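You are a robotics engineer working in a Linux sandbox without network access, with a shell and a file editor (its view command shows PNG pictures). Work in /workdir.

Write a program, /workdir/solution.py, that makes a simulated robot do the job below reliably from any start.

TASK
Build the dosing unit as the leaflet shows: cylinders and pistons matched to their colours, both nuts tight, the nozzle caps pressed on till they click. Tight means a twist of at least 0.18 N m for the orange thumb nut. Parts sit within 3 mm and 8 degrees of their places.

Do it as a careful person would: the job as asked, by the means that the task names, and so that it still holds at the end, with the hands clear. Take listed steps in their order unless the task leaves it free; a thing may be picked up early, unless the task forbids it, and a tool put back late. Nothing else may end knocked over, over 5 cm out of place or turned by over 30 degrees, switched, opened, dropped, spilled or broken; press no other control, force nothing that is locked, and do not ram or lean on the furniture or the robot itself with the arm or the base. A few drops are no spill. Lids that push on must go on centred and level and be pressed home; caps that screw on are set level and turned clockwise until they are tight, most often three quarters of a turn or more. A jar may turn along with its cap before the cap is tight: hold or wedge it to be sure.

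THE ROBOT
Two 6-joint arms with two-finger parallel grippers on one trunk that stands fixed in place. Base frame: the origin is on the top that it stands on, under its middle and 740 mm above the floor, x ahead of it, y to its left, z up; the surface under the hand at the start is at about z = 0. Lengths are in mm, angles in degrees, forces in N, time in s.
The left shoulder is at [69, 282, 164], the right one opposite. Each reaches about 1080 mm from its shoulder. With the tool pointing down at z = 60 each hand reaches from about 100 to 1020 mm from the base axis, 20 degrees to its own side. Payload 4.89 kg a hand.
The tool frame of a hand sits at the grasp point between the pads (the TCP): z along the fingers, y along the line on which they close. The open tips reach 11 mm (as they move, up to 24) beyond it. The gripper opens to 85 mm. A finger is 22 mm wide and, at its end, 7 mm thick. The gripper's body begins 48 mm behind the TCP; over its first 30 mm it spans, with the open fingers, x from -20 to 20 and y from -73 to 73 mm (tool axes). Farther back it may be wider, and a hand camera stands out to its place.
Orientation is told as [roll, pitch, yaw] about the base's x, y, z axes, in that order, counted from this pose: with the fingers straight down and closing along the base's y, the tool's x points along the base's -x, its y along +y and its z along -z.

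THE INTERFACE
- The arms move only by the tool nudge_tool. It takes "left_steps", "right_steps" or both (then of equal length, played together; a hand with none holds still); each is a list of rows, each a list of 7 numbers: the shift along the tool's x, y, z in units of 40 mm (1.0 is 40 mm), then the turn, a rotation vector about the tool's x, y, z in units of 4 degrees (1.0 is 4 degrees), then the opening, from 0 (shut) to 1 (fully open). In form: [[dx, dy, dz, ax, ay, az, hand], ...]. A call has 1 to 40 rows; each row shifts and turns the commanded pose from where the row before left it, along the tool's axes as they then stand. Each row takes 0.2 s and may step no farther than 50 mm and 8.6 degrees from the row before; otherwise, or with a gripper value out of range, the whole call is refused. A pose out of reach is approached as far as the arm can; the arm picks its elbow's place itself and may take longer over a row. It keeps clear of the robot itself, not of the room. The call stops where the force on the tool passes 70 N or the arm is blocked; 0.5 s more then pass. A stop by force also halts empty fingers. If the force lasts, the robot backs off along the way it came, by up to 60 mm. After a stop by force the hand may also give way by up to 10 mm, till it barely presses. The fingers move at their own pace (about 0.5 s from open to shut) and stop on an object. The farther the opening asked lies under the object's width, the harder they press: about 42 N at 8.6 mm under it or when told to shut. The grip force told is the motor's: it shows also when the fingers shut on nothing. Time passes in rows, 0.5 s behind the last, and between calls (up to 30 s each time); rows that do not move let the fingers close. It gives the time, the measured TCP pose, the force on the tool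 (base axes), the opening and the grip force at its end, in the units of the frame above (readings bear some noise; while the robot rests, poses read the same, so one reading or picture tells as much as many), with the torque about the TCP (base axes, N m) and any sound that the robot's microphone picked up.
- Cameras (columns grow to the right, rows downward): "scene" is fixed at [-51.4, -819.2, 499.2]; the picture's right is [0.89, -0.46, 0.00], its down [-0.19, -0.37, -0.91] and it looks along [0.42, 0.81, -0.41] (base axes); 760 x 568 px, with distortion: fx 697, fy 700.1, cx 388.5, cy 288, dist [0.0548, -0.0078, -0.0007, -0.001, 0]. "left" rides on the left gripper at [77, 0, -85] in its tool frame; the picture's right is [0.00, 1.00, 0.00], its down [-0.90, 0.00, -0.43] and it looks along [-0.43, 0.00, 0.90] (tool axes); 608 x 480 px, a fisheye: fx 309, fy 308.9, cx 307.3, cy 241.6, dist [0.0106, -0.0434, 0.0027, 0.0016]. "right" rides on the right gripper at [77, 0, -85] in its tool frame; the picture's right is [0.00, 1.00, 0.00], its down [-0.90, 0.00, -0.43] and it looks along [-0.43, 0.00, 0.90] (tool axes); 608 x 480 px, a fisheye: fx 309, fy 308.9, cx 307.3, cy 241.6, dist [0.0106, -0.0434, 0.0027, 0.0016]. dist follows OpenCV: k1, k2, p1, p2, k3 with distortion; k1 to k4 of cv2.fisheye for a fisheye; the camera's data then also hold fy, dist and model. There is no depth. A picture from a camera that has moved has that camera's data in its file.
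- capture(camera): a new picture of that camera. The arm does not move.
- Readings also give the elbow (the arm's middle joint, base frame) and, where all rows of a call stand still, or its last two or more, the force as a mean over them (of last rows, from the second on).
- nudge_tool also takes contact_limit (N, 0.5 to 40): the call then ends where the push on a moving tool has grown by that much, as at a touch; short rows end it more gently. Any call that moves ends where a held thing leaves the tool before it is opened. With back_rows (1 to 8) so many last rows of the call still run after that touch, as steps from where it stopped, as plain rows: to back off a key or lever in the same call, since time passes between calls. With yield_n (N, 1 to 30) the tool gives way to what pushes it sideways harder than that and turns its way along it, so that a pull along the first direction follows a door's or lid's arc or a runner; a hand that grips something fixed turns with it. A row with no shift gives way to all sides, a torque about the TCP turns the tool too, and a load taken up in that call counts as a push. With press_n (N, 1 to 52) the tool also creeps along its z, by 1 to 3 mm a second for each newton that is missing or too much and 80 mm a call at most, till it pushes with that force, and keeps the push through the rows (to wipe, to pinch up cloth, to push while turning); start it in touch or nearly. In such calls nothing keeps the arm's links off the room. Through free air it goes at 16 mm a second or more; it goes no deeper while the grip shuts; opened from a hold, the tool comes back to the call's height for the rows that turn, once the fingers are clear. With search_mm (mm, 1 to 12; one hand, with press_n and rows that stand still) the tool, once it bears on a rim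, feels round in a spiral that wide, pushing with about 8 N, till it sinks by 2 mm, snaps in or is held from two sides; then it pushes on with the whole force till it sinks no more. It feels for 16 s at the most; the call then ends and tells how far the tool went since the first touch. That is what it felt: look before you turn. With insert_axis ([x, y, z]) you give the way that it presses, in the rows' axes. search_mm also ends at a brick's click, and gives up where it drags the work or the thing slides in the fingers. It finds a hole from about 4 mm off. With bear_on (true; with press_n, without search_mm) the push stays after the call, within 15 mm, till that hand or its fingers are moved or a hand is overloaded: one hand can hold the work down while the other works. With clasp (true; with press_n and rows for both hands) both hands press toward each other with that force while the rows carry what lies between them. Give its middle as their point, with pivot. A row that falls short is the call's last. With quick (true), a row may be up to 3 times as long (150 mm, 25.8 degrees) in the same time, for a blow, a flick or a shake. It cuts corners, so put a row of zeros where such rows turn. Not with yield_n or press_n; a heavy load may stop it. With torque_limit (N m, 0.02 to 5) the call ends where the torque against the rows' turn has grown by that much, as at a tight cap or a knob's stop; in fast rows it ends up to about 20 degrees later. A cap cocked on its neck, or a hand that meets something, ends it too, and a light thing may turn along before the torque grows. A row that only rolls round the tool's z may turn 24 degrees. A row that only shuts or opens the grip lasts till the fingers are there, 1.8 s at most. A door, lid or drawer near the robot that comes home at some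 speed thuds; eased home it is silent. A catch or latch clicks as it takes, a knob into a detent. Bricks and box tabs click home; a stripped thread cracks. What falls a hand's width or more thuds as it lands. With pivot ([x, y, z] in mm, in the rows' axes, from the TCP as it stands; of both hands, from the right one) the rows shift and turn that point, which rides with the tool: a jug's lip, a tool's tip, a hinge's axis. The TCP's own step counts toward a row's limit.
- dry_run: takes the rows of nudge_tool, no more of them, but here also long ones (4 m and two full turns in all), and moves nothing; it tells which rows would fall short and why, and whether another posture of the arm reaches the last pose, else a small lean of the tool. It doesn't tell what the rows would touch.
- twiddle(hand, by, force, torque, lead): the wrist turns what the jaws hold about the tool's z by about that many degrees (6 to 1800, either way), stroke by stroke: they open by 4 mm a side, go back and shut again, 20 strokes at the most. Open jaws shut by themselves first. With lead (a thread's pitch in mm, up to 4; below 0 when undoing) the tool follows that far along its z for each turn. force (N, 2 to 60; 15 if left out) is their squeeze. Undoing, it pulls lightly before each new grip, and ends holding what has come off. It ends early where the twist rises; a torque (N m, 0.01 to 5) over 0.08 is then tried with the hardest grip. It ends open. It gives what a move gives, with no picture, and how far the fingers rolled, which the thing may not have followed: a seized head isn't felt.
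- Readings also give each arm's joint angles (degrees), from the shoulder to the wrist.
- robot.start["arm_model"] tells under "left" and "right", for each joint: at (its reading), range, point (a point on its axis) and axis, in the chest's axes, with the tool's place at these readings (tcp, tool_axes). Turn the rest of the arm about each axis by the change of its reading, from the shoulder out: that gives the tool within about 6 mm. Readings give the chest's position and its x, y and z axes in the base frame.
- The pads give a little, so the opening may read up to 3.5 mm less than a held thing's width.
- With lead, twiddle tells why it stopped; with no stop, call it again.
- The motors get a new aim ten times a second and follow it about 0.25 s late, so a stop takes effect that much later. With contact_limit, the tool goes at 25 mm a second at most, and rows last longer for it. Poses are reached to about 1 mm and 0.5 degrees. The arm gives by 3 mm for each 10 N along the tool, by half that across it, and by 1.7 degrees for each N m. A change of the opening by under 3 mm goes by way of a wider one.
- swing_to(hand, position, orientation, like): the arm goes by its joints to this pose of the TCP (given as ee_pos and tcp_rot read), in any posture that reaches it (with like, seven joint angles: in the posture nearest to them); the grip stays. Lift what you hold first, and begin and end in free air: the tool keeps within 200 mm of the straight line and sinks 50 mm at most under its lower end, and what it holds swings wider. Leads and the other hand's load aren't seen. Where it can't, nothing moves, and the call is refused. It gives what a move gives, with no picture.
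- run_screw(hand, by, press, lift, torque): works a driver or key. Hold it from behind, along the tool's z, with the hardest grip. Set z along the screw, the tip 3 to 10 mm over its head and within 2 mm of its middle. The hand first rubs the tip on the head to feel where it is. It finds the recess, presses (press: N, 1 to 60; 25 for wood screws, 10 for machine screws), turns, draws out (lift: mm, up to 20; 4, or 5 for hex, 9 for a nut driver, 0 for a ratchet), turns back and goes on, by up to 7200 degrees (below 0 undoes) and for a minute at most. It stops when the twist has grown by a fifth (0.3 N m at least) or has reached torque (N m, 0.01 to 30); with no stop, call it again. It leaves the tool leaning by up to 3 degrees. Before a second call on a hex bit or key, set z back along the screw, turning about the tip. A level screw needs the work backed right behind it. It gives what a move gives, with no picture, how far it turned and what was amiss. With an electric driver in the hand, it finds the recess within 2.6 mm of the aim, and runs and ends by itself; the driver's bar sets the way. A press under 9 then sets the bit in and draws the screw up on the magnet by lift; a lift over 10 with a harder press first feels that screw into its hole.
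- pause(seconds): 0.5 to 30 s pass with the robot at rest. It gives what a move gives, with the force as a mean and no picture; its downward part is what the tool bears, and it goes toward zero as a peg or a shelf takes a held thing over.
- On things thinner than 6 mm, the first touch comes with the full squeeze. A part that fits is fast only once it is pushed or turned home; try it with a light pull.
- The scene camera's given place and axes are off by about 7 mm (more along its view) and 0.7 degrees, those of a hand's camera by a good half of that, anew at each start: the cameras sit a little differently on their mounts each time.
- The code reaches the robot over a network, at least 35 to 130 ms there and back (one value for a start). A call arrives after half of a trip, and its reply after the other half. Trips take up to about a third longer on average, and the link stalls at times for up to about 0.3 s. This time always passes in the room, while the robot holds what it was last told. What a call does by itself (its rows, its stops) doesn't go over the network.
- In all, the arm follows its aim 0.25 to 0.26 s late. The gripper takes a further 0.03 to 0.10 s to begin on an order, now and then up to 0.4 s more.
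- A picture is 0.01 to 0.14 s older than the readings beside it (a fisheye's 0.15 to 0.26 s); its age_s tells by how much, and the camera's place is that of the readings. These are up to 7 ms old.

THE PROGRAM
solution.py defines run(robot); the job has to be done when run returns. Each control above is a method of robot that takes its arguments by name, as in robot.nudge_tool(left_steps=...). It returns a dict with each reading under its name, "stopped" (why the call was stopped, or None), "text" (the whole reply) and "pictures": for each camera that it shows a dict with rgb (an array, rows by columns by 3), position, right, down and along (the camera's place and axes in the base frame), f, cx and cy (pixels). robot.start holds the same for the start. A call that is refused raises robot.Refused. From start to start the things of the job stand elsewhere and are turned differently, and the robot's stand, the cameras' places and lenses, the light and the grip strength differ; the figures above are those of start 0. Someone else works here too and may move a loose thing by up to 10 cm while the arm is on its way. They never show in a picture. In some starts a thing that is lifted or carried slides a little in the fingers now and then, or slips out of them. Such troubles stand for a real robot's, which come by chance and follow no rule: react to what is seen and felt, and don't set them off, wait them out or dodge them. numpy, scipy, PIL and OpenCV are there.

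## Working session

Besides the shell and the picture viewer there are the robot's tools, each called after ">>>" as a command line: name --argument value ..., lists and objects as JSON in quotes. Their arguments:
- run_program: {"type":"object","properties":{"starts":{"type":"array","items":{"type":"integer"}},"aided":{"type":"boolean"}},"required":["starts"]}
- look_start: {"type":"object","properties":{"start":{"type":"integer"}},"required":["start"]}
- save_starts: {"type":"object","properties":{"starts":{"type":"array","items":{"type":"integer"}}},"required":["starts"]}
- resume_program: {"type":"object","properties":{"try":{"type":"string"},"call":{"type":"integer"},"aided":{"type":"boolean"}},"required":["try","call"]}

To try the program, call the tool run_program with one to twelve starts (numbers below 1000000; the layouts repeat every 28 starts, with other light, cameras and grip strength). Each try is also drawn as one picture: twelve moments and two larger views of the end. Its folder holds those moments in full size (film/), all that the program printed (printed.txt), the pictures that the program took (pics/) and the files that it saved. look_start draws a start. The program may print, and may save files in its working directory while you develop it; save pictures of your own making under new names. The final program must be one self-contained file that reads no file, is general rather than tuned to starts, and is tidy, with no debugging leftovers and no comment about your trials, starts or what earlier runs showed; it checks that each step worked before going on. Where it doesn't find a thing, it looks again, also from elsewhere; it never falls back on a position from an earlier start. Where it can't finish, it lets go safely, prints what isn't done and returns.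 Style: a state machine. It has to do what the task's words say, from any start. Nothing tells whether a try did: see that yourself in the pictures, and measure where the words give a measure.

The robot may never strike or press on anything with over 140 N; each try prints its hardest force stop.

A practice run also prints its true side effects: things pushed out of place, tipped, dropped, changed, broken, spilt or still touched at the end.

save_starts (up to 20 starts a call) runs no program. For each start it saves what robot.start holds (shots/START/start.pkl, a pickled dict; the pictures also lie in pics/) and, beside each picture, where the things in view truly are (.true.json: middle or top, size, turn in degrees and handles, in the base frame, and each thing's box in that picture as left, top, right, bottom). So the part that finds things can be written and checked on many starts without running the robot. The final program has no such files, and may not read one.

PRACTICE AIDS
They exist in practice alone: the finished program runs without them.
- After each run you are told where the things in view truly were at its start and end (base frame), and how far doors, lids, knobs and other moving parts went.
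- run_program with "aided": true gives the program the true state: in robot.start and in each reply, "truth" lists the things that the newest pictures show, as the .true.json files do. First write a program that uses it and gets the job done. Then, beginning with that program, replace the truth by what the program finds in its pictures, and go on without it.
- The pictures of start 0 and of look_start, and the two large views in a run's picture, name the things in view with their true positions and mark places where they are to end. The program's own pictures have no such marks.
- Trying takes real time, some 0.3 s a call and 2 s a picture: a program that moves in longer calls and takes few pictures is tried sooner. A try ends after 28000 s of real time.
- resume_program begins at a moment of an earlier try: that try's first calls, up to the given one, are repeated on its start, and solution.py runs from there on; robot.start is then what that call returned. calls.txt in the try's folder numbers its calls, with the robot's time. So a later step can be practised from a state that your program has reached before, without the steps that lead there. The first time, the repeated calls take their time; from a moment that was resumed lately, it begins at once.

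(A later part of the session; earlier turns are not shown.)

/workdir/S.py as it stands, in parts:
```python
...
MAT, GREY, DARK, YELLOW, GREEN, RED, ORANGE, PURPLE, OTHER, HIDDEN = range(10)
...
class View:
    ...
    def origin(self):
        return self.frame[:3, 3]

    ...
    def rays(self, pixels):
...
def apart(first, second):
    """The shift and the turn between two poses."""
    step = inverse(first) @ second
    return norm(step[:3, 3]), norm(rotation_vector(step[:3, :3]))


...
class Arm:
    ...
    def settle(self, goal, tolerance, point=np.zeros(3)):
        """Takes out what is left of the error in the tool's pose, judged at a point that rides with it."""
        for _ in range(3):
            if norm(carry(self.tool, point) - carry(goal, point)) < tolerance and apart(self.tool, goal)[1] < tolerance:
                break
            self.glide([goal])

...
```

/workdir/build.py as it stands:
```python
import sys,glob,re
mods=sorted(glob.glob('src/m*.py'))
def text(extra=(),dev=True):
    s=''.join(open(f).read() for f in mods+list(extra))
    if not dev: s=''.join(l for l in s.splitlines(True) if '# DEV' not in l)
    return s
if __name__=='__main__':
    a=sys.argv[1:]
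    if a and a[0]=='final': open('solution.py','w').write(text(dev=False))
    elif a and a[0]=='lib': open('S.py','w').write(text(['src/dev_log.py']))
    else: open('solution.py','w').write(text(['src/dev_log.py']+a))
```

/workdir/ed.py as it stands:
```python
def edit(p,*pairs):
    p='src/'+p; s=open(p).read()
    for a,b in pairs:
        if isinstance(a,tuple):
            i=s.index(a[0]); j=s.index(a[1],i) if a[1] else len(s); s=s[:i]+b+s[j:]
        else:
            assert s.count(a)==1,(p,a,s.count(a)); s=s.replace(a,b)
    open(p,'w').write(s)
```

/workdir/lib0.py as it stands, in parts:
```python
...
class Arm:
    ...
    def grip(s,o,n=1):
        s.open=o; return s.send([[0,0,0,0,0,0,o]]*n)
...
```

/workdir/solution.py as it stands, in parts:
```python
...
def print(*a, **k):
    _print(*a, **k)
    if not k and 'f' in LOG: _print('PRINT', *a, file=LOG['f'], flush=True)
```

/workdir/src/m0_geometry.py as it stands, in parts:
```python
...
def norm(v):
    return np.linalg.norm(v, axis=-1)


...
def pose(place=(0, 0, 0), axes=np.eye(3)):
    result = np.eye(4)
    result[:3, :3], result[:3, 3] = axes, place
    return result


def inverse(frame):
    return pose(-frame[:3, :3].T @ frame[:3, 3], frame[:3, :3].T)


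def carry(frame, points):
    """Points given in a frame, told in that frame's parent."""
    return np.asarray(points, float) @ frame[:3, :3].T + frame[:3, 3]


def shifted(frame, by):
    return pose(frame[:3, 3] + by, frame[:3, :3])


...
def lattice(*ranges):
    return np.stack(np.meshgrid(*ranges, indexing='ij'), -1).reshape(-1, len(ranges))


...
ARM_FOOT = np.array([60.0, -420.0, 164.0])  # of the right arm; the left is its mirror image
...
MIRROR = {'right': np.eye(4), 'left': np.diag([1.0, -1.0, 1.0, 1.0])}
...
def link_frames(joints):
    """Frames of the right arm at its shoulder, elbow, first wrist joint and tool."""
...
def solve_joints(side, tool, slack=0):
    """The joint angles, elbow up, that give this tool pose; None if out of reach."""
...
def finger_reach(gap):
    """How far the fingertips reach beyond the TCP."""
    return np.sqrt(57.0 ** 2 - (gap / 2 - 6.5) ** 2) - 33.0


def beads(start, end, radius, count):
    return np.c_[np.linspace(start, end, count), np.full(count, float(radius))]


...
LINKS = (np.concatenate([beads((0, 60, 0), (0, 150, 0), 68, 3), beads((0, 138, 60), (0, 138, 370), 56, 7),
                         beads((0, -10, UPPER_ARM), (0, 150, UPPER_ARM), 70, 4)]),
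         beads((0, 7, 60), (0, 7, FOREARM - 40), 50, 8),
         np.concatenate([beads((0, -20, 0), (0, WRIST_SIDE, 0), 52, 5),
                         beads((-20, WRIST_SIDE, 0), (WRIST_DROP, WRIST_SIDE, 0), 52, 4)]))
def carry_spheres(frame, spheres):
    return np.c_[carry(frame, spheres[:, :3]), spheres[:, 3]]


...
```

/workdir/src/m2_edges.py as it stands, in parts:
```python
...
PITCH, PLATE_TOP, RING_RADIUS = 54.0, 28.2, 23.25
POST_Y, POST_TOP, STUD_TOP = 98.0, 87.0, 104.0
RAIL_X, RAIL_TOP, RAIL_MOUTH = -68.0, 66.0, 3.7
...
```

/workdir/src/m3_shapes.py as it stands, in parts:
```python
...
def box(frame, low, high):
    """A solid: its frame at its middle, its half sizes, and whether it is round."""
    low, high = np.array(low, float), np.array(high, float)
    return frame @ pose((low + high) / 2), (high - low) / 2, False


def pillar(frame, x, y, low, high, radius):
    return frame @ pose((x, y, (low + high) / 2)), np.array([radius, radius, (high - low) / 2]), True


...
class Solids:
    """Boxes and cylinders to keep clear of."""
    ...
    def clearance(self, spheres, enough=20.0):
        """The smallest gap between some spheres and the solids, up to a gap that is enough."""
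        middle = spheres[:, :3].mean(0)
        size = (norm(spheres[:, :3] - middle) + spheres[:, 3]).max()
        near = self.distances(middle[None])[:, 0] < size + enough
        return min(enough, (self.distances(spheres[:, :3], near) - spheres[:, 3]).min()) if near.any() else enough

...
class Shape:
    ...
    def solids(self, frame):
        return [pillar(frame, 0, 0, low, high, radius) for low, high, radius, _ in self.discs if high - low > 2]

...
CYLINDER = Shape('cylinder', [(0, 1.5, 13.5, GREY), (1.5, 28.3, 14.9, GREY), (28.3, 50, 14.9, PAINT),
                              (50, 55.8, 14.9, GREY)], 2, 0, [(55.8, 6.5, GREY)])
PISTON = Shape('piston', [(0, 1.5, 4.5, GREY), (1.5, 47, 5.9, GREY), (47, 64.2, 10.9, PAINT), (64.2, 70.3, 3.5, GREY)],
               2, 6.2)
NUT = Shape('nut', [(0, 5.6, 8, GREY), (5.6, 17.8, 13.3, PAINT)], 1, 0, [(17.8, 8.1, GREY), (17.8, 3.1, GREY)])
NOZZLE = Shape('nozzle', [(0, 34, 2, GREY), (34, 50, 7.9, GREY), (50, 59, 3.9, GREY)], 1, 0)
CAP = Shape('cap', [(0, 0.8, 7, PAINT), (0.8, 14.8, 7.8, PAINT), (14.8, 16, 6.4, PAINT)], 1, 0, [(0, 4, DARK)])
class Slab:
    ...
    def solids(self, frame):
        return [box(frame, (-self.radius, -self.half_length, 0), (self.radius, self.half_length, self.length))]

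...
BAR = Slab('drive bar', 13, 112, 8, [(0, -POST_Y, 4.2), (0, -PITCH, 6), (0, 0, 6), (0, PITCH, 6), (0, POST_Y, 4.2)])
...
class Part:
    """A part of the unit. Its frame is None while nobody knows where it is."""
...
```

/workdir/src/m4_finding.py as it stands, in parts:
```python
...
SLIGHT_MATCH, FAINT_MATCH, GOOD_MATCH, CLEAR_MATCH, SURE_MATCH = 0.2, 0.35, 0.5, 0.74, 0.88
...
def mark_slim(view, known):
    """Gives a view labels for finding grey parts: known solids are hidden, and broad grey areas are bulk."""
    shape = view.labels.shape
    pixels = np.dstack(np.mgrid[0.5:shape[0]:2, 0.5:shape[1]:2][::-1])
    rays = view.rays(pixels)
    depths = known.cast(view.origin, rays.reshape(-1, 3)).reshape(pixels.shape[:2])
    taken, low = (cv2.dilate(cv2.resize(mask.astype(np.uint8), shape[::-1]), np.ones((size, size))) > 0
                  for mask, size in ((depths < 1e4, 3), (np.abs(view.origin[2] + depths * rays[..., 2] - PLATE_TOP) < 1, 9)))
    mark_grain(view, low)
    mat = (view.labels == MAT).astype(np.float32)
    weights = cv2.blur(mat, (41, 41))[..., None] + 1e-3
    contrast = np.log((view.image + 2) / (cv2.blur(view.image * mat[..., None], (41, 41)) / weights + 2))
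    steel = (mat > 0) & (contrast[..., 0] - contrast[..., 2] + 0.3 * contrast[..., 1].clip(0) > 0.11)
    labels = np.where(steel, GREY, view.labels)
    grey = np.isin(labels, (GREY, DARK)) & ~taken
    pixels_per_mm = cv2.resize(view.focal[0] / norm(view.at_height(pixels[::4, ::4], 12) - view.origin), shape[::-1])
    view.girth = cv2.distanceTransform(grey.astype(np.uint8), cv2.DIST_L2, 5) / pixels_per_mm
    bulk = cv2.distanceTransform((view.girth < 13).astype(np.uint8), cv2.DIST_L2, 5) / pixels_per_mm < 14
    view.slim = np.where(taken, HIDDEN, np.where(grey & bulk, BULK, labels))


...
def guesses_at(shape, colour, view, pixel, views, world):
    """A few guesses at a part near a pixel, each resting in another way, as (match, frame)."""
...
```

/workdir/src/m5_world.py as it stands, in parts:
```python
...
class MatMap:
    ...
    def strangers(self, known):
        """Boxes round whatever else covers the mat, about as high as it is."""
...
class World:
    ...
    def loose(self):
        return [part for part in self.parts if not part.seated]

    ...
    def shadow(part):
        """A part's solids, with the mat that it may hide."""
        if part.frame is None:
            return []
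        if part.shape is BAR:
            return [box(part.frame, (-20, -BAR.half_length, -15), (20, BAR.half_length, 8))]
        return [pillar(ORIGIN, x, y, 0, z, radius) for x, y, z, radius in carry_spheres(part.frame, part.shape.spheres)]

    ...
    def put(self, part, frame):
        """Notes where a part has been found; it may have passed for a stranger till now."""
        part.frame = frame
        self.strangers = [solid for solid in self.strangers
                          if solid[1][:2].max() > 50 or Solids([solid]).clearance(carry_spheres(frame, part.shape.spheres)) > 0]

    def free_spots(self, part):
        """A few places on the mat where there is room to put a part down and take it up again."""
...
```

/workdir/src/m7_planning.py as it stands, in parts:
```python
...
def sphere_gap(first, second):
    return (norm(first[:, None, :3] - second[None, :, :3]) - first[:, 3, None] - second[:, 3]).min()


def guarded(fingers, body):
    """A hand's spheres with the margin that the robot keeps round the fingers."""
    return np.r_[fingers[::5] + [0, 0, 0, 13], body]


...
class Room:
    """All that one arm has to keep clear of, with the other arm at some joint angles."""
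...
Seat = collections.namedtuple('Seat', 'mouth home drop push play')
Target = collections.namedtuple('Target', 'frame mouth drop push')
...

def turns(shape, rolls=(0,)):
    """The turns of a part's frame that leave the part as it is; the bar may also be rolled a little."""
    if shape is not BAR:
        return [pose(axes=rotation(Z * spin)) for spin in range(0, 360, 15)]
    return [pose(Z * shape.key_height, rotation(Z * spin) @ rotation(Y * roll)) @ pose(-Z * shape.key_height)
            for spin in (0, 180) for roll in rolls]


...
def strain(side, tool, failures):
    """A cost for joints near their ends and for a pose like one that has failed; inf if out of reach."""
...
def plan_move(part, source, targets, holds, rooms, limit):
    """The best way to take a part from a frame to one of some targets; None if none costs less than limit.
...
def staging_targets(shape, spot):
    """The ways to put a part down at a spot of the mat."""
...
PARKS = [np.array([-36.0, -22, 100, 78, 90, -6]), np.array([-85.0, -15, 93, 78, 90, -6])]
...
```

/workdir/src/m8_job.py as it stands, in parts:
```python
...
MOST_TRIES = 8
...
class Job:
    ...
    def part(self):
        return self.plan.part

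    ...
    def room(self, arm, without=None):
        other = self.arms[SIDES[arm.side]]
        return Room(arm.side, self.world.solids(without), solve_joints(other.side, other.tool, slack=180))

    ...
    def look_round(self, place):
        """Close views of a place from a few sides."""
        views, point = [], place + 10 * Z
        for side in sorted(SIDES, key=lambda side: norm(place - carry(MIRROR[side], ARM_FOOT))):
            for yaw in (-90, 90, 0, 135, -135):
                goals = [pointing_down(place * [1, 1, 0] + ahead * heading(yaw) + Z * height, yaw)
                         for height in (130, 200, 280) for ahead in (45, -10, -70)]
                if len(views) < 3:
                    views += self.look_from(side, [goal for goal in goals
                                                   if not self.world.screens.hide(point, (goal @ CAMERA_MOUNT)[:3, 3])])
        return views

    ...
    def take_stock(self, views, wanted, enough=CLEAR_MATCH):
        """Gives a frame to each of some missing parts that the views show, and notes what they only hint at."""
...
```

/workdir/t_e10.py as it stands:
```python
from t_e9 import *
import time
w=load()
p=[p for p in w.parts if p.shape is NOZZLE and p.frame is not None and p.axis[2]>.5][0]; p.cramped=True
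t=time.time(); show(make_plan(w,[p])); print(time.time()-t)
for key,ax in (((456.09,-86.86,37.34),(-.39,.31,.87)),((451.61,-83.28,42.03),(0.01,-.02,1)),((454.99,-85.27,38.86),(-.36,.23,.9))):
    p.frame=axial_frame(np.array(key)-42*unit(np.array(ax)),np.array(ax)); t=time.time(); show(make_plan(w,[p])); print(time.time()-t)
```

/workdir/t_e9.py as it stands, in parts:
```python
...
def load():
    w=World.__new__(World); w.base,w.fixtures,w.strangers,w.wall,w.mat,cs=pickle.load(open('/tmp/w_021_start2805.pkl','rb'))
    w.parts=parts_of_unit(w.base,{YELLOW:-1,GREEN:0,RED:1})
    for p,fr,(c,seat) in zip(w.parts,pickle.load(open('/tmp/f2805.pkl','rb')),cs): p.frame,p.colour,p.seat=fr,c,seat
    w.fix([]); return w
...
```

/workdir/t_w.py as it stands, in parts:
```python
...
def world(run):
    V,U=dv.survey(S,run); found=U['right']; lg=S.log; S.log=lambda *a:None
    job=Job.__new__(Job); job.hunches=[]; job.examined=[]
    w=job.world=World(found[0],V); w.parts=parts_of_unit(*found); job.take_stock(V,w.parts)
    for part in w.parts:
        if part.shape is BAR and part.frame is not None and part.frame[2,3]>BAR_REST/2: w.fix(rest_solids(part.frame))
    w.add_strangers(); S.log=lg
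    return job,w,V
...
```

```bash
cd /workdir && cat src/m0_geometry.py src/m1_camera.py
```

```text
"""Builds the dosing unit: cylinders, pistons, drive bar, thumb nuts, nozzles and caps.

Lengths are in mm and angles in degrees. A pose is a 4 x 4 matrix in the robot's base frame.
"""
import collections
import functools

import cv2
import numpy as np
from scipy import ndimage
from scipy.optimize import least_squares
from scipy.spatial.transform import Rotation

# ---------------------------------------------------------------- geometry

X, Y, Z = np.eye(3)
TOOL_DOWN = np.diag([-1.0, 1.0, -1.0])


def norm(v):
    return np.linalg.norm(v, axis=-1)


def unit(v):
    return v / np.maximum(norm(v), 1e-9)[..., None]


def heading(angle):
    """The level direction at this angle from the base's x."""
    return np.array([np.cos(np.radians(angle)), np.sin(np.radians(angle)), 0.0])


def bearing(v):
    return float(np.degrees(np.arctan2(v[1], v[0])))


def angle_between(a, b):
    return float(np.degrees(np.arccos(np.clip(unit(a) @ unit(b), -1, 1))))


def rotation(vector):
    return cv2.Rodrigues(np.radians(np.asarray(vector, float)))[0]


def rotation_vector(matrix):
    return Rotation.from_matrix(matrix).as_rotvec(degrees=True)


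def pose(place=(0, 0, 0), axes=np.eye(3)):
    result = np.eye(4)
    result[:3, :3], result[:3, 3] = axes, place
    return result


def inverse(frame):
    return pose(-frame[:3, :3].T @ frame[:3, 3], frame[:3, :3].T)


def carry(frame, points):
    """Points given in a frame, told in that frame's parent."""
    return np.asarray(points, float) @ frame[:3, :3].T + frame[:3, 3]


def shifted(frame, by):
    return pose(frame[:3, 3] + by, frame[:3, :3])


def pointing_down(place, yaw):
    """The tool pose with the fingers straight down and the camera looking along yaw."""
    return pose(place, rotation(Z * yaw) @ TOOL_DOWN)


def across(axis):
    """Two directions square to an axis and to each other."""
    first = unit(np.cross(axis, X if abs(axis[2]) > 0.7 else Z))
    return first, np.cross(axis, first)


def circle(centre, axis, radius, count=36):
    """Points on a circle, and the outward direction at each."""
    first, second = across(axis)
    turn = (np.arange(count)[:, None] + 0.5) * 2 * np.pi / count
    outward = np.cos(turn) * first + np.sin(turn) * second
    return centre + radius * outward, outward


def lattice(*ranges):
    return np.stack(np.meshgrid(*ranges, indexing='ij'), -1).reshape(-1, len(ranges))


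# ---------------------------------------------------------------- the arms' build

ARM_FOOT = np.array([60.0, -420.0, 164.0])  # of the right arm; the left is its mirror image
UPPER_ARM, FOREARM, WRIST_DROP, WRIST_SIDE, TOOL_LENGTH = 425.0, 392.0, 100.0, 134.0, 242.0
JOINT_LOW = np.array([-165, -90, 12, -60, 14, -171])
JOINT_HIGH = np.array([165, 107, 159, 268, 146, 171])
MIRROR = {'right': np.eye(4), 'left': np.diag([1.0, -1.0, 1.0, 1.0])}
FLANGE = np.array([[-1.0, 0, 0], [0, 0, 1], [0, 1, 0]])


def link_frames(joints):
    """Frames of the right arm at its shoulder, elbow, first wrist joint and tool."""
    swing = rotation(Z * joints[0])
    upper = swing @ rotation(Y * joints[1])
    fore = upper @ rotation(Y * joints[2])
    wrist = fore @ rotation(-Y * joints[3])
    tool = wrist @ rotation(-X * joints[4]) @ rotation(Y * joints[5]) @ FLANGE
    elbow = ARM_FOOT + UPPER_ARM * upper[:, 2]
    hand = elbow + FOREARM * fore[:, 2]
    tcp = hand + wrist @ [WRIST_DROP, WRIST_SIDE, 0] + TOOL_LENGTH * tool[:, 2]
    return pose(ARM_FOOT, upper), pose(elbow, fore), pose(hand, wrist), pose(tcp, tool)


def tool_pose(side, joints):
    return MIRROR[side] @ link_frames(joints)[3] @ MIRROR[side]


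def solve_joints(side, tool, slack=0):
    """The joint angles, elbow up, that give this tool pose; None if out of reach."""
    tool = MIRROR[side] @ tool @ MIRROR[side]
    wrist = tool[:3, 3] - TOOL_LENGTH * tool[:3, 2] - ARM_FOOT
    if norm(wrist[:2]) < WRIST_SIDE + 25:
        return None
    swing = np.arctan2(wrist[1], wrist[0]) - np.arcsin(WRIST_SIDE / norm(wrist[:2]))
    back = rotation(-Z * np.degrees(swing))
    axes = back @ tool[:3, :3]
    pitch = np.arctan2(-axes[0, 2], -axes[2, 2])
    drop = np.array([np.cos(pitch), 0, -np.sin(pitch)])
    out, _, up = back @ wrist - WRIST_DROP * drop
    bend = (out ** 2 + up ** 2 - UPPER_ARM ** 2 - FOREARM ** 2) / (2 * UPPER_ARM * FOREARM)
    if abs(bend) > 1:
        return None
    elbow = np.arccos(bend)
    lift = np.arctan2(out, up) - np.arctan2(FOREARM * np.sin(elbow), UPPER_ARM + FOREARM * bend)
    joints = np.degrees([swing, lift, elbow, lift + elbow - pitch,
                         np.arccos(np.clip(axes[1, 2], -1, 1)),
                         np.arctan2(drop @ axes[:, 1], -drop @ axes[:, 0])])
    return joints if (joints > JOINT_LOW - slack).all() and (joints < JOINT_HIGH + slack).all() else None


def finger_reach(gap):
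    """How far the fingertips reach beyond the TCP."""
    return np.sqrt(57.0 ** 2 - (gap / 2 - 6.5) ** 2) - 33.0


def beads(start, end, radius, count):
    return np.c_[np.linspace(start, end, count), np.full(count, float(radius))]


@functools.lru_cache(None)
def finger_spheres(gap):
    """The fingers and their links as spheres (x, y, z, radius) in the tool's frame."""
    pad, tip = gap / 2, finger_reach(gap)
    elbow = np.interp(gap, [0, 25, 47, 85], [58, 62, 64, 65]), np.interp(gap, [0, 25, 47, 85], [-62, -70, -75, -89])
    rows = [beads((x, pad + 0.7, tip - 0.7), (x, pad + 6.3, tip - 0.7), 0.7, 2) for x in (-10, 10)]
    for x in (-7.5, -2.5, 2.5, 7.5):
        rows.append(beads((x, pad + 3.5, tip - 3.5), (x, pad + 3.5, tip - 36), 3.6, 8))
        rows.append(beads((0.85 * x, pad + 10, tip - 8.5), (0.85 * x, pad + 10, tip - 36), 3.6, 7))
    for x in (-9, 0, 9):
        rows.append(beads((x, pad + 8, tip - 43), (x, pad + 27, tip - 48), 8, 4))
        rows.append(beads((x, pad + 27, tip - 48), (x, *elbow), 8, 7)[1:])
    for x in (-13, 0, 13):
        rows.append(beads((x, pad + 7, tip - 50), (x, 13, -78), 8, 6))
    finger = np.concatenate(rows)
    return np.r_[finger, finger * [1, -1, 1, 1]]


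PALM = np.concatenate([beads((0, -8, -68), (0, 8, -68), 22, 2), beads((0, -21, -86), (0, 21, -86), 23, 3)])
HAND_BODY = np.concatenate([
    PALM, np.c_[circle(-113 * Z, Z, 25, 8)[0], np.full(8, 17.0)],
    beads((0, 0, -138), (0, 0, -262), 46, 6),
    beads((-43, -7, -96), (-43, 7, -96), 20, 2), beads((-43, -7, -113), (-43, 7, -113), 20, 2),
    beads((77, -10, -99), (77, 10, -99), 20, 2), beads((88, -10, -94), (88, 10, -94), 20, 2),
    beads((45, 0, -121), (60, 0, -114), 12, 2)])
LINKS = (np.concatenate([beads((0, 60, 0), (0, 150, 0), 68, 3), beads((0, 138, 60), (0, 138, 370), 56, 7),
                         beads((0, -10, UPPER_ARM), (0, 150, UPPER_ARM), 70, 4)]),
         beads((0, 7, 60), (0, 7, FOREARM - 40), 50, 8),
         np.concatenate([beads((0, -20, 0), (0, WRIST_SIDE, 0), 52, 5),
                         beads((-20, WRIST_SIDE, 0), (WRIST_DROP, WRIST_SIDE, 0), 52, 4)]))


def carry_spheres(frame, spheres):
    return np.c_[carry(frame, spheres[:, :3]), spheres[:, 3]]


def link_spheres(side, joints):
    """An arm from its shoulder to its wrist as spheres in the base frame, shoulder first."""
    return np.concatenate([carry_spheres(MIRROR[side] @ frame, link) for frame, link in zip(link_frames(joints), LINKS)])


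# ---------------------------------------------------------------- cameras

CAMERA_MOUNT = pose([77.0, 0.0, -85.0], rotation(-Y * 25.5) @ rotation(Z * 90))
MAT, GREY, DARK, YELLOW, GREEN, RED, ORANGE, PURPLE, OTHER, HIDDEN = range(10)
COLOUR_NAMES = {YELLOW: 'yellow', GREEN: 'green', RED: 'red'}
MAT_TINT = np.array([0.78, 1.0, 1.19])
IMAGE_CIRCLE, PALM_ROW = 308, 410  # pixels: beyond these a picture shows nothing of the room


class Eye:
    """A hand camera: how it sits on its mount, and how it renders colour."""

    def __init__(self):
        self.correction = np.zeros(6)
        self.mat_tint = None

    @property
    def mount(self):
        return CAMERA_MOUNT @ pose(self.correction[:3], rotation(self.correction[3:]))

    def balance(self, rgb):
        """The picture with colour cast and exposure taken out; the blue mat is the reference."""
        sample = rgb[:280:3, ::3].reshape(-1, 3).astype(float) + 1
        sample = sample[(sample[:, 1] > 40) & (sample.max(1) < 254)]
        tints = np.log(sample / sample[:, 1:2])
        if self.mat_tint is None:
            counts, reds, blues = np.histogram2d(tints[:, 0], tints[:, 2], 80, [(-1, 1), (-1, 1)])
            counts = ndimage.gaussian_filter(counts, 1)
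            peaks = np.argwhere((counts == ndimage.maximum_filter(counts, 5)) & (counts > 0.3 * counts.max()))
            red, blue = max(peaks, key=lambda peak: peak[1] - peak[0])
            self.mat_tint = np.median(tints[norm(tints - [reds[red], 0, blues[blue]]) < 0.1], axis=0)
        on_mat = norm(tints - self.mat_tint) < 0.1
        level = np.median(sample[on_mat, 1]) if on_mat.mean() > 0.05 else 120
        return rgb * (MAT_TINT / np.exp(self.mat_tint) * 120 / level).astype(np.float32)


class View:
    """One picture of a hand camera, with the place it was taken from."""

    def __init__(self, eye, picture, tool, gap):
        self.eye, self.tool, self.gap = eye, tool, gap
        self.focal = np.array([picture['f'], picture['fy']])
        self.middle = np.array([picture['cx'], picture['cy']])
        self.dist = picture['dist']
        self.image = cv2.GaussianBlur(eye.balance(picture['rgb']), (0, 0), 0.6)
        self.labels = self.classify()
        self.frame = self.fingers = None
        self.slim = self.girth = self.grain = self.busy = None  # for finding grey parts
        self.update()

    def update(self):
        """Takes over the eye's present calibration."""
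        self.frame = self.tool @ self.eye.mount
        self.fingers = self.cover(carry_spheres(self.tool, finger_spheres(round(self.gap))))

    @property
    def origin(self):
        return self.frame[:3, 3]

    def lens_gain(self, off_axis):
        return 1 + sum(k * off_axis ** (2 * n + 2) for n, k in enumerate(self.dist))

    def project(self, points):
        local = (np.asarray(points, float) - self.origin) @ self.frame[:3, :3]
        out = np.hypot(local[..., 0], local[..., 1]) + 1e-9
        off_axis = np.minimum(np.arctan2(out, local[..., 2]), 1.4)
        scale = off_axis * self.lens_gain(off_axis) / out
        return local[..., :2] * scale[..., None] * self.focal + self.middle

    def rays(self, pixels):
        flat = (np.asarray(pixels, float) - self.middle) / self.focal
        out = norm(flat) + 1e-9
        off_axis = out
        for _ in range(6):
            off_axis = out / self.lens_gain(off_axis)
        local = np.concatenate([flat * (np.sin(off_axis) / out)[..., None],
                                np.cos(off_axis)[..., None]], -1)
        return local @ self.frame[:3, :3].T

    def at_height(self, pixels, height):
        rays = self.rays(pixels)
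        return self.origin + rays * ((height - self.origin[2]) / np.minimum(rays[..., 2:], -0.02))

    def labels_at(self, points, labels=None):
        """The label that each point shows with; HIDDEN if a finger is in the way."""
        pixels = np.rint(self.project(points)).astype(int)
        rows, columns = self.labels.shape
        where = np.clip(pixels[..., 1], 0, rows - 1), np.clip(pixels[..., 0], 0, columns - 1)
        beside = np.abs((points - self.tool[:3, 3]) @ self.tool[:3, 1]) > self.gap / 2 + 1
        return np.where(self.fingers[where] & beside, HIDDEN, (self.labels if labels is None else labels)[where])

    def cover(self, spheres):
        """The pixels that some spheres cover."""
        mask = np.zeros(self.labels.shape, np.uint8)
        sizes = self.focal[0] * np.arcsin(np.minimum(spheres[:, 3] / norm(spheres[:, :3] - self.origin), 0.9))
        for pixel, size in zip(self.project(spheres[:, :3]), sizes):
            cv2.circle(mask, (int(round(pixel[0])), int(round(pixel[1]))), int(size + 2.5), 1, -1)
        return mask > 0

    def classify(self):
        """Gives each pixel the label of its colour."""
        hue, saturation, value = cv2.split(cv2.cvtColor(self.image, cv2.COLOR_RGB2HSV))
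        labels = np.full(hue.shape, GREY, np.uint8)
        labels[value < 55] = DARK
        labels[(hue > 190) & (hue < 232) & (saturation > 0.19) & (value > 35)] = MAT
        labels[(hue > 190) & (hue < 232) & (saturation > 0.58) & (value > 35)] = OTHER
        vivid = (saturation > 0.3) & (value > 28)
        for label, low, high in ((RED, 0, 9), (ORANGE, 9, 33), (YELLOW, 33, 70), (GREEN, 90, 175),
                                 (PURPLE, 236, 305), (RED, 330, 361)):
            labels[vivid & (hue >= low) & (hue < high)] = label
        rows, columns = np.indices(labels.shape)
        labels[(np.hypot(columns - self.middle[0], rows - self.middle[1]) > IMAGE_CIRCLE) | (rows > PALM_ROW)] = HIDDEN
        labels[[0, -1]] = labels[:, [0, -1]] = HIDDEN
        return labels
```

```bash
cd /workdir && cat src/m2_edges.py; python3 build.py final; awk 'length>120{n++} length>130{m++} END{print NR,n,m}' solution.py; python3 -m pyflakes solution.py 2>&1 | head -3; python3 - <<'EOF'
import re,ast,collections
s=open('/workdir/solution.py').read(); t=ast.parse(s)
names=collections.Counter(re.findall(r'[A-Za-z_]\w*',s))
d=set()
for n in ast.walk(t):
    if isinstance(n,(ast.FunctionDef,ast.ClassDef)): d.add(n.name)
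    if isinstance(n,ast.Name) and isinstance(n.ctx,ast.Store): d.add(n.id)
    if isinstance(n,ast.Attribute) and isinstance(n.ctx,ast.Store): d.add(n.attr)
    if isinstance(n,ast.alias): d.add(n.asname or n.name)
print([k for k in d if names[k]<2])
for f in ast.walk(t):
    if isinstance(f,ast.FunctionDef):
        st={n.id for n in ast.walk(f) if isinstance(n,ast.Name) and isinstance(n.ctx,ast.Store)}|{a.arg for a in f.args.args}
        ld={n.id for n in ast.walk(f) if isinstance(n,ast.Name) and isinstance(n.ctx,ast.Load)}
        if st-ld-{'_','self'}: print(f.name,st-ld-{'_','self'})
EOF
```

```text
# ---------------------------------------------------------------- fitting models to edges

def snap_to_edges(view, points, tangents, reach):
    """Finds the picture's edge within reach pixels across each point of a model's outline.

    Gives the edges' pixels, the directions across them and a weight for each.
    """
    pixels = view.project(points)
    along = unit(view.project(points + 0.1 * tangents) - pixels)
    normals = np.stack([-along[:, 1], along[:, 0]], 1)
    steps = np.arange(-reach - 1, reach + 1.01, 0.25)
    strips = (pixels[:, None] + steps[:, None] * normals[:, None]).astype(np.float32)
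    shades = cv2.remap(view.image, strips[..., 0], strips[..., 1], cv2.INTER_CUBIC,
                       borderMode=cv2.BORDER_REPLICATE)
    slope = norm(shades[:, 4:] - shades[:, :-4]) / np.sqrt(shades.mean((1, 2)).clip(0) + 5)[:, None]
    steps = steps[3:-3]
    before, here, after = slope[:, :-2], slope[:, 1:-1], slope[:, 2:]
    peaks = np.sqrt(here) * (here >= before) * (here >= after) * np.exp(-0.7 * (steps / reach) ** 2)
    best = np.arange(len(points)), peaks.argmax(1)
    bend = np.minimum(before[best] - 2 * here[best] + after[best], -1e-6)
    offsets = steps[best[1]] + 0.125 * np.clip((before[best] - after[best]) / bend, -2, 2)
    weights = np.clip(here[best] / 0.9 - 0.2, 0, 1) * (peaks[best] > 0)
    weights *= view.labels_at(points) != HIDDEN
    return pixels + offsets[:, None] * normals, normals, weights


def sharpness(views, outline, frame):
    """How well a model's outline in some frame lies on edges in the views, up to 1."""
    marks = [np.zeros(5)]
    for view in views:
        points, tangents = outline(view, frame)
        if len(points):
            edges, _, weights = snap_to_edges(view, carry(frame, points), tangents @ frame[:3, :3].T, 3)
            marks.append(np.sqrt(weights) * np.exp(-(norm(edges - view.project(carry(frame, points))) / 2) ** 2))
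    return np.concatenate(marks).mean()


def fit_edges(views, outline, locate, start, doubt, reaches):
    """Adjusts some numbers till a rigid model's outline lies on the edges in the views.

    outline(view, frame) gives the points and tangents that show, in the model's frame, and
    locate(numbers) gives that frame. doubt tells how far each number may stray from its start.
    Gives the numbers, and the share of the outline that found its edge.
    """
    start = np.asarray(start, float)
    numbers, share = start, 0.0
    for reach in reaches:
        frame, found = locate(numbers), []
        for view in views:
            points, tangents = outline(view, frame)
            shown = view.labels_at(carry(frame, points)) != HIDDEN
            if shown.any():
                edges = snap_to_edges(view, carry(frame, points[shown]), tangents[shown] @ frame[:3, :3].T, reach)
                found.append((view, points[shown], *edges))
        if not found:
            break

        def misses(trial):
            frame = locate(trial)
            return np.concatenate([((view.project(carry(frame, points)) - edges) * normals).sum(1)
                                   for view, points, edges, normals, _ in found])

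        weights = np.concatenate([item[-1] for item in found])
        slack = max(0.5, reach / 4)

        def residuals(trial):
            miss = misses(trial) / slack
            return np.r_[np.sign(miss) * np.sqrt(weights * np.log1p(miss ** 2)), (trial - start) / doubt]

        numbers = least_squares(residuals, numbers, x_scale=np.minimum(doubt, 3), diff_step=None,
                                xtol=1e-4, max_nfev=15).x
        share = float(np.mean((np.abs(misses(numbers)) < 0.8) * (weights > 0.15)))
    return numbers, share


# ---------------------------------------------------------------- the unit's base

PITCH, PLATE_TOP, RING_RADIUS = 54.0, 28.2, 23.25
POST_Y, POST_TOP, STUD_TOP = 98.0, 87.0, 104.0
RAIL_X, RAIL_TOP, RAIL_MOUTH = -68.0, 66.0, 3.7


def level_frame(x, y, z, yaw):
    return pose((x, y, z), rotation(Z * yaw))


def ring_outline(view, frame):
    rims = [circle(np.array([0, slot * PITCH, PLATE_TOP]), Z, RING_RADIUS) for slot in (-1, 0, 1)]
    points, outward = (np.concatenate(part) for part in zip(*rims))
    painted = np.isin(view.labels_at(carry(frame, points - 3 * outward)), list(COLOUR_NAMES))
    return points[painted], np.cross(Z, outward[painted])


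def find_rings(view):
    """The base's x, y, z and yaw and each colour's slot, if its three rings show in the view."""
    xs, ys = np.arange(120, 760, 2.0), np.arange(-440, 440, 2.0)
    cells = lattice(xs, ys, [PLATE_TOP])
    labels = view.labels_at(cells).reshape(len(xs), len(ys))
    radius = 2 * np.hypot(*np.mgrid[-14:15, -14:15])
    ring = (radius > 17.5) & (radius < 23)
    beside = (radius < 15) | ((radius > 25) & (radius < 28))
    pattern = ring / ring.sum() - beside / beside.sum()
    centres = {}
    for colour in COLOUR_NAMES:
        match = cv2.filter2D((labels == colour).astype(np.float32), -1, pattern)
        if match.max() < 0.45:
            return None
        centres[colour] = cells[match.argmax()]
    first, middle, last = sorted(centres, key=lambda colour: centres[colour][1])
    step = (centres[last] - centres[first]) / 2
    if abs(norm(step) - PITCH) > 5 or norm(centres[first] + step - centres[middle]) > 5:
        return None
    return np.r_[centres[middle][:2], 0, bearing(step) - 90], {first: -1, middle: 0, last: 1}


def calibrate(eye, views):
    """Finds how a camera sits on its mount from its views of the rings.

    Gives the base's frame as this arm sees it and each colour's slot, or None.
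    """
    edges, slots, start = [], None, None
    for view in views:
        view.update()
        rings = find_rings(view)
        if rings is None:
            continue
        start, slots = rings
        numbers, share = fit_edges([view], ring_outline, lambda n: level_frame(*n), start, [20, 20, 20, 5], (4, 2))
        frame = level_frame(*numbers)
        points, tangents = ring_outline(view, frame)
        if share > 0.6 and len(points) > 50:
            edges.append((view, points, *snap_to_edges(view, carry(frame, points), tangents @ frame[:3, :3].T, 1.5)))
    if len(edges) < 4:
        return None

    def residuals(numbers):
        eye.correction, (x, y, yaw, swell) = numbers[:6], numbers[6:]
        misses = []
        for view, points, pixels, normals, weights in edges:
            view.frame = view.tool @ eye.mount
            miss = view.project(carry(level_frame(x, y, 0, yaw), points)) - pixels
            misses.append(((miss * normals).sum(1) + swell) * weights)
        return np.concatenate(misses)

    numbers = least_squares(residuals, np.r_[eye.correction, start[[0, 1, 3]], 0]).x
    fit = least_squares(residuals, numbers, loss='soft_l1', f_scale=0.3)
    spread = np.median(np.abs(residuals(fit.x)))
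    log(len(edges), fit.x, spread)  # DEV
    return (level_frame(*fit.x[6:8], 0, fit.x[8]), slots) if spread < 0.5 else None
2042 26 4
python3.13: No module named pyflakes
['RAIL_MOUTH', '__str__']
```

```bash
cd /workdir && sed -i 's/RAIL_X, RAIL_TOP, RAIL_MOUTH = -68.0, 66.0, 3.7/RAIL_X, RAIL_TOP = -68.0, 66.0/' src/m2_edges.py && awk 'length>120 && !/# DEV/{print FILENAME":"FNR":"$0}' src/m*.py | sed 's/src\///'
```

```text
m0_geometry.py:188:    return np.concatenate([carry_spheres(MIRROR[side] @ frame, link) for frame, link in zip(link_frames(joints), LINKS)])
m3_shapes.py:177:        self.name, self.radius, self.half_length, self.length, self.holes = name, half_width, half_length, thickness, holes
m3_shapes.py:179:        self.spheres = np.concatenate([beads((x, 5 - half_length, self.key_height), (x, half_length - 5, self.key_height), 7, 23)
m3_shapes.py:188:        for outward, along, half, span in ((X, Y, self.radius, self.half_length - 7), (Y, X, self.half_length, self.radius - 4)):
m4_finding.py:44:                  for mask, size in ((depths < 1e4, 3), (np.abs(view.origin[2] + depths * rays[..., 2] - PLATE_TOP) < 1, 9)))
m4_finding.py:211:                guesses += [(mark, Part(shape, colour, frame)) for mark, frame in guesses_at(shape, colour, view, pixel, views, world)
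m4_finding.py:329:    """How a held part has slid along one of some ways; None if it has not. Its distance from the camera counts little."""
m5_world.py:16:            *(pillar(frame, -28, y, 0, 7, 4.5) for y in (-127, 127)), box(frame, (-78, -96, PLATE_TOP), (-58, 96, RAIL_TOP)),
m5_world.py:54:        outside = np.r_[lattice([-12, -4], np.linspace(-205, 205, 22), [0]), lattice([5, 20, 40], [-226, -216, 216, 226], [0])]
m5_world.py:125:        self.strangers = self.mat.strangers(Solids(self.fixtures + [solid for part in self.loose for solid in self.shadow(part)]))
m5_world.py:157:                          if solid[1][:2].max() > 50 or Solids([solid]).clearance(carry_spheres(frame, part.shape.spheres)) > 0]
m7_planning.py:9:FOOT_GUARDS = np.array([[ARM_FOOT[0], y, 62, 101] for y in (ARM_FOOT[1], -ARM_FOOT[1])])  # the robot lets no finger in here
m7_planning.py:46:            least = min(least, self.solids.clearance(load), (load[:, 2] - load[:, 3]).min(), sphere_gap(load, links[:14]))
m7_planning.py:83:                raised = [solve_joints(self.side, shifted(tool, Z * max(0, height - tool[2, 3]))) for tool in (start, goal)]
m7_planning.py:146:SEATS = {CYLINDER: Seat(PLATE_TOP, 12, 4, 15, 5), PISTON: Seat(68, 22, 12, 12, 6), BAR: Seat(STUD_TOP, POST_TOP, 0, 18, 2.5),
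m7_planning.py:182:    alike = [norm(tool[:2, 3] - failed[:2, 3]) < 25 and apart(tool, failed)[1] < 8 for arm, failed in failures if arm == side]
m7_planning.py:189:    options = [(cost + strain(room.side, tool, failures) + (margins[0] - margin) ** 2 / 2, width + 2 * margin, tool, *rest)
m7_planning.py:251:              + [(shape, colour, RAIL_X, slot * PITCH) for shape, colour in ((NOZZLE, GREY), (CAP, PURPLE)) for slot in (0, 1, -1)])
m7_planning.py:264:        rooms = [(6 * number + norm(source[:3, 3] - carry(MIRROR[side], ARM_FOOT)) / 200, park, Room(side, world.solids(part), park))
m7_planning.py:266:        return plan_move(part, source, targets or [Target(part.seat, seat.mouth, seat.drop, seat.push)], holds, rooms, limit)
m7_planning.py:274:        targets, nearer = [target for spot in world.free_spots(part) for target in staging_targets(part.shape, spot)], []
m8_job.py:70:        return [part for part in loose if part.cramped and part.tries < 4] or [part for part in loose if part.shape is loose[0].shape]
m8_job.py:277:        self.take_stock(views, [part for part in wanted if part.frame is None], GOOD_MATCH if last_resort else CLEAR_MATCH)
m8_job.py:307:            part.bumps += [box(arm.tool @ pose((0, side * (arm.gap / 2 + 3.5), finger_reach(arm.gap))), (-8, -3, -3), (8, 3, 3))
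m8_job.py:343:                arm.settle(shifted(target.frame, nudge * [1, 1, 0] + Z * entry) @ inverse(self.grip), 0.9, self.grip[:3, 3])
m8_job.py:397:            self.plan = plan._replace(target=Target(self.source, self.source[2, 3], 0, 4), lift=0, place_gap=plan.pick_gap)
```

```bash
cd /workdir && mkdir -p old/src_022 && cp src/*.py old/src_022/ && python3 - <<'EOF'
from ed import edit
edit('m0_geometry.py',
("    return np.concatenate([carry_spheres(MIRROR[side] @ frame, link) for frame, link in zip(link_frames(joints), LINKS)])",
 "    frames = [MIRROR[side] @ frame for frame in link_frames(joints)]\n    return np.concatenate([carry_spheres(frame, link) for frame, link in zip(frames, LINKS)])"))
edit('m2_edges.py',
("x_scale=np.minimum(doubt, 3), diff_step=None,\n                                xtol=1e-4, max_nfev=15).x","x_scale=np.minimum(doubt, 3), xtol=1e-4, max_nfev=15).x"))
edit('m3_shapes.py',
("""        self.name, self.radius, self.half_length, self.length, self.holes = name, half_width, half_length, thickness, holes
        self.key_height = thickness / 2
        self.spheres = np.concatenate([beads((x, 5 - half_length, self.key_height), (x, half_length - 5, self.key_height), 7, 23)
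""","""        self.name, self.holes = name, holes
        self.radius, self.half_length, self.length = half_width, half_length, thickness
        self.key_height, end = thickness / 2, half_length - 5
        self.spheres = np.concatenate([beads((x, -end, self.key_height), (x, end, self.key_height), 7, 23)
"""),
("""        for outward, along, half, span in ((X, Y, self.radius, self.half_length - 7), (Y, X, self.half_length, self.radius - 4)):
""","""        for outward, along, half, span in ((X, Y, self.radius, self.half_length - 7),
                                           (Y, X, self.half_length, self.radius - 4)):
"""))
edit('m4_finding.py',
("""    taken, low = (cv2.dilate(cv2.resize(mask.astype(np.uint8), shape[::-1]), np.ones((size, size))) > 0
                  for mask, size in ((depths < 1e4, 3), (np.abs(view.origin[2] + depths * rays[..., 2] - PLATE_TOP) < 1, 9)))
""","""    on_plate = np.abs(view.origin[2] + depths * rays[..., 2] - PLATE_TOP) < 1
    taken, low = (cv2.dilate(cv2.resize(mask.astype(np.uint8), shape[::-1]), np.ones((size, size))) > 0
                  for mask, size in ((depths < 1e4, 3), (on_plate, 9)))
"""),
("""                guesses += [(mark, Part(shape, colour, frame)) for mark, frame in guesses_at(shape, colour, view, pixel, views, world)
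                            if mark > GOOD_MATCH]
""","""                guesses += [(mark, Part(shape, colour, frame))
                            for mark, frame in guesses_at(shape, colour, view, pixel, views, world) if mark > GOOD_MATCH]
"""),
("How a held part has slid along one of some ways; None if it has not. Its distance from the camera counts little.","How a held part has slid along one of some ways; None if it has not. A slide toward the camera counts little."))
edit('m5_world.py',
("""            *(pillar(frame, -28, y, 0, 7, 4.5) for y in (-127, 127)), box(frame, (-78, -96, PLATE_TOP), (-58, 96, RAIL_TOP)),
""","""            *(pillar(frame, -28, y, 0, 7, 4.5) for y in (-127, 127)),
            box(frame, (-78, -96, PLATE_TOP), (-58, 96, RAIL_TOP)),
"""),
("""        outside = np.r_[lattice([-12, -4], np.linspace(-205, 205, 22), [0]), lattice([5, 20, 40], [-226, -216, 216, 226], [0])]
""","""        outside = np.r_[lattice([-12, -4], np.linspace(-205, 205, 22), [0]),
                        lattice([5, 20, 40], [-226, -216, 216, 226], [0])]
"""),
("""        self.strangers = self.mat.strangers(Solids(self.fixtures + [solid for part in self.loose for solid in self.shadow(part)]))
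""","""        shadows = [solid for part in self.loose for solid in self.shadow(part)]
        self.strangers = self.mat.strangers(Solids(self.fixtures + shadows))
"""),
("""        part.frame = frame
        self.strangers = [solid for solid in self.strangers
                          if solid[1][:2].max() > 50 or Solids([solid]).clearance(carry_spheres(frame, part.shape.spheres)) > 0]
""","""        part.frame, spheres = frame, carry_spheres(frame, part.shape.spheres)
        self.strangers = [solid for solid in self.strangers
                          if solid[1][:2].max() > 50 or Solids([solid]).clearance(spheres) > 0]
"""))
edit('m7_planning.py',
("""FOOT_GUARDS = np.array([[ARM_FOOT[0], y, 62, 101] for y in (ARM_FOOT[1], -ARM_FOOT[1])])  # the robot lets no finger in here
""","""FOOT_GUARDS = np.array([[ARM_FOOT[0], y, 62, 101] for y in (ARM_FOOT[1], -ARM_FOOT[1])])  # no finger is let in here
"""),
("""            least = min(least, self.solids.clearance(load), (load[:, 2] - load[:, 3]).min(), sphere_gap(load, links[:14]))
""","""            height = (load[:, 2] - load[:, 3]).min()
            least = min(least, height, self.solids.clearance(load), sphere_gap(load, links[:14]))
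"""),
("""                raised = [solve_joints(self.side, shifted(tool, Z * max(0, height - tool[2, 3]))) for tool in (start, goal)]
""","""                raised = [solve_joints(self.side, shifted(tool, Z * max(0, height - tool[2, 3])))
                          for tool in (start, goal)]
"""),
(("SEATS = {","\n\ndef turns("),"""SEATS = {CYLINDER: Seat(PLATE_TOP, 12, 4, 15, 5), PISTON: Seat(68, 22, 12, 12, 6),
         BAR: Seat(STUD_TOP, POST_TOP, 0, 18, 2.5), NUT: Seat(STUD_TOP, 95, 0, 8, 7),
         NOZZLE: Seat(RAIL_TOP, 32, 15, 14, 6), CAP: Seat(91, 82.3, 0, 18, 2.5)}
"""),
("""    alike = [norm(tool[:2, 3] - failed[:2, 3]) < 25 and apart(tool, failed)[1] < 8 for arm, failed in failures if arm == side]
""","""    alike = [norm(tool[:2, 3] - failed[:2, 3]) < 25 and apart(tool, failed)[1] < 8
             for arm, failed in failures if arm == side]
"""),
("""    options = [(cost + strain(room.side, tool, failures) + (margins[0] - margin) ** 2 / 2, width + 2 * margin, tool, *rest)
               for cost, tool, *rest in options if cost < limit for margin in margins]
""","""    options = [(cost + strain(room.side, tool, failures), tool, *rest) for cost, tool, *rest in options if cost < limit]
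    options = [(cost + (margins[0] - margin) ** 2 / 2, width + 2 * margin, *rest)
               for cost, *rest in options for margin in margins]
"""),
("""              + [(shape, colour, RAIL_X, slot * PITCH) for shape, colour in ((NOZZLE, GREY), (CAP, PURPLE)) for slot in (0, 1, -1)])
""","""              + [(*kind, RAIL_X, slot * PITCH) for kind in ((NOZZLE, GREY), (CAP, PURPLE)) for slot in (0, 1, -1)])
"""),
("""        rooms = [(6 * number + norm(source[:3, 3] - carry(MIRROR[side], ARM_FOOT)) / 200, park, Room(side, world.solids(part), park))
                 for side in SIDES for number, park in enumerate(PARKS)]
        return plan_move(part, source, targets or [Target(part.seat, seat.mouth, seat.drop, seat.push)], holds, rooms, limit)
""","""        rooms = [(6 * number + arm_distance(side, source[:3, 3]) / 200, park, Room(side, world.solids(part), park))
                 for side in SIDES for number, park in enumerate(PARKS)]
        targets = targets or [Target(part.seat, seat.mouth, seat.drop, seat.push)]
        return plan_move(part, source, targets, holds, rooms, limit)
"""),
("""        targets, nearer = [target for spot in world.free_spots(part) for target in staging_targets(part.shape, spot)], []
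""","""        targets = [target for spot in world.free_spots(part) for target in staging_targets(part.shape, spot)]
        nearer = []
"""),
("""def guarded(fingers, body):""","""def arm_distance(side, place):
    return norm(place - carry(MIRROR[side], ARM_FOOT))


def guarded(fingers, body):"""))
edit('m8_job.py',
("""        return [part for part in loose if part.cramped and part.tries < 4] or [part for part in loose if part.shape is loose[0].shape]
""","""        in_the_way = [part for part in loose if part.cramped and part.tries < MOST_TRIES // 2]
        return in_the_way or [part for part in loose if part.shape is loose[0].shape]
"""),
("norm(place - carry(MIRROR[side], ARM_FOOT))","arm_distance(side, place)"),
("""        self.take_stock(views, [part for part in wanted if part.frame is None], GOOD_MATCH if last_resort else CLEAR_MATCH)
""","""        wanted = [part for part in wanted if part.frame is None]
        self.take_stock(views, wanted, GOOD_MATCH if last_resort else CLEAR_MATCH)
"""),
("""            part.bumps += [box(arm.tool @ pose((0, side * (arm.gap / 2 + 3.5), finger_reach(arm.gap))), (-8, -3, -3), (8, 3, 3))
                           for side in (1, -1)]
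""","""            tips = [pose((0, side * (arm.gap / 2 + 3.5), finger_reach(arm.gap))) for side in (1, -1)]
            part.bumps += [box(arm.tool @ tip, (-8, -3, -3), (8, 3, 3)) for tip in tips]
"""),
("""                arm.settle(shifted(target.frame, nudge * [1, 1, 0] + Z * entry) @ inverse(self.grip), 0.9, self.grip[:3, 3])
""","""                over = shifted(target.frame, nudge * [1, 1, 0] + Z * entry)
                arm.settle(over @ inverse(self.grip), 0.9, self.grip[:3, 3])
"""),
("""            self.plan = plan._replace(target=Target(self.source, self.source[2, 3], 0, 4), lift=0, place_gap=plan.pick_gap)
""","""            back = Target(self.source, self.source[2, 3], 0, 4)
            self.plan = plan._replace(target=back, lift=0, place_gap=plan.pick_gap)
"""))
EOF
awk 'length>120 && !/# DEV/{print FILENAME":"FNR":"$0}' src/m*.py; python3 build.py lib; timeout 200 python3 t_e10.py; cat fake.py | head -40
```

```text
src/m4_finding.py:213:                            for mark, frame in guesses_at(shape, colour, view, pixel, views, world) if mark > GOOD_MATCH]
   nozzle right c20 slant 55 w 16 d 3.5 g14/8 lift 3.0 to [ 195.  -112.     7.9] [0. 1. 0.]
5.911396265029907
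   nozzle right c19 slant 75 w 7.8 d 6.3 g14/8 lift 3.0 to [420.  287.    7.9] [-0. -1.  0.]
6.307695150375366
   nozzle right c22 slant -45 w 16 d 3.5 g14/8 lift 3.0 to [ 195.  -112.     7.9] [0. 1. 0.]
6.98123025894165
   nozzle right c18 slant 55 w 16 d 3.5 g14/8 lift 3.0 to [ 195.  -112.     7.9] [0. 1. 0.]
6.078213214874268
import S,pickle,time,sys
from S import *
from dv import KN
from lay import things
BX=[425,425,325,425,375,425,425,375,325,375,425,325,425,375,425,375,425,375,425,375,425,425,425,425,425,425,425,375]
BY=[-110,-60,40,-160,40,-60,-60,-10,40,-60,-60,-110,-110,-110,40,-10,-60,-110,-60,-160,40,-160,-110,-10,-60,40,-60,-110]
class M: pass
def world_of(i):
    T=things(i); lf=[t for t in T.values() if t['name']=='leaflet']; base=level_frame(BX[i],BY[i],0,0)
    w=World.__new__(World); w.base=base; w.wall=BX[i]+319
    c,yaw=(lf[0]['centre'],lf[0]['yaw']+90) if lf else ([BX[i]+211,BY[i],0],0)
    L=level_frame(c[0],c[1],0,yaw)@pose(-96*X); half,slope=215,265/np.cos(np.radians(28))
    w.fixtures=TRUNK+base_solids(base)+[box(ORIGIN,(w.wall,-2000,0),(2000,2000,2000)),box(L@pose(-X,rotation(Y*28)),(0,-half,0),(90,half,slope+8)),box(L,(15,-half,0),(260,half,12))]
    w.strangers=[box(base@pose((62,0,0)) if i==26 else base,(-70.5,-310.5,0),(14.5,-169.5,28)),box(pose((400,BY[i]+680,0)),(-300,-50,0),(300,50,285))]+[pillar(base,x,y,0,25,r) for x,y,r in [(-97,-357,17),(-97,-427,17),(-105,-497,19),(-18,-350,13),(42,-350,13),(72,-410,13),(2,-410,13)]]
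    w.fix([]); w.parts=parts_of_unit(base,{3:-1,4:0,5:1})
    for t in T.values():
        k=[b for a,b in KN.items() if t['name'].endswith(a)]
        if 'bar' in t['name']:
            p=w.parts[6]; p.frame=level_frame(*t['centre'][:2],12,t['yaw']+90); w.fixtures+=rest_solids(p.frame)
        if not k: continue
        sh=getattr(S,k[0]); col=getattr(S,t['name'].split()[0].upper(),S.GREY)
        ax=S.rotation(S.Z*t['yaw'])@S.rotation(S.X*t['tilt'])@S.Z
        if i==13 and sh is PISTON and t['tilt']: ax=slanted(bearing(np.array([71.84,-295.34])-t['centre'][:2]),6.2)
        if t['tilt']==25: ax=slanted(160,65)
        p=[p for p in w.parts if p.shape is sh and p.colour==col and p.frame is None][0]
        f=axial_frame(np.array(t['centre'])-ax*sh.length/2,ax); p.frame=f
        f[2,3]+=sh.rest_height(ax)-p.key[2]
    w.mat=M(); xs,ys=np.arange(90,850,3.),np.arange(-760,620,3.); w.mat.cells=lattice(xs,ys,[0.]).reshape(len(xs),len(ys),3); w.mat.free=np.ones(w.mat.cells.shape[:2],bool)
    return w
def slant(h): return 'F' if h.depth<0 else 'N' if h.width<5 else round(np.degrees(np.arctan2(h.axes[2,0],-h.axes[2,2])))
DRAW=True
def top(w,p,i):
    from util import save,label
    g=lattice(np.arange(110,-110,-1.),np.arange(110,-110,-1.),[0.])+p.key*[1,1,0]; im=np.zeros((len(g),3))+60
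    for z in (3,8,20,35,60,90,130,180):
        for so,c in ((w.solids(p),np.array([1,1,1])),(p.solids,np.array([1.6,1.2,0]))):
            im[Solids(so).distances(g+z*Z).min(0)<0]=c*(90+z*.9)
    save(f'v/top_{i:02d}_{p.shape.name}{int(p.key[0])}.png',label(np.clip(im,0,255).reshape(220,220,3).astype(np.uint8),f'{i} {p.key[:2].round()}',s=.4))
if __name__=='__main__':
  for i in map(int,sys.argv[1:]):
```

```bash
cd /workdir && python3 - <<'EOF'
from ed import edit
edit('m4_finding.py',
("""                guesses += [(mark, Part(shape, colour, frame))
                            for mark, frame in guesses_at(shape, colour, view, pixel, views, world) if mark > GOOD_MATCH]
""","""                fresh = guesses_at(shape, colour, view, pixel, views, world)
                guesses += [(mark, Part(shape, colour, frame)) for mark, frame in fresh if mark > GOOD_MATCH]
"""))
EOF
python3 build.py src/dev_job.py; python3 build.py lib; df -h /workdir | tail -1; du -sh runs
```

```text
/dev/vda        252G  3.7G   78G   5% /
2.2G	runs
```

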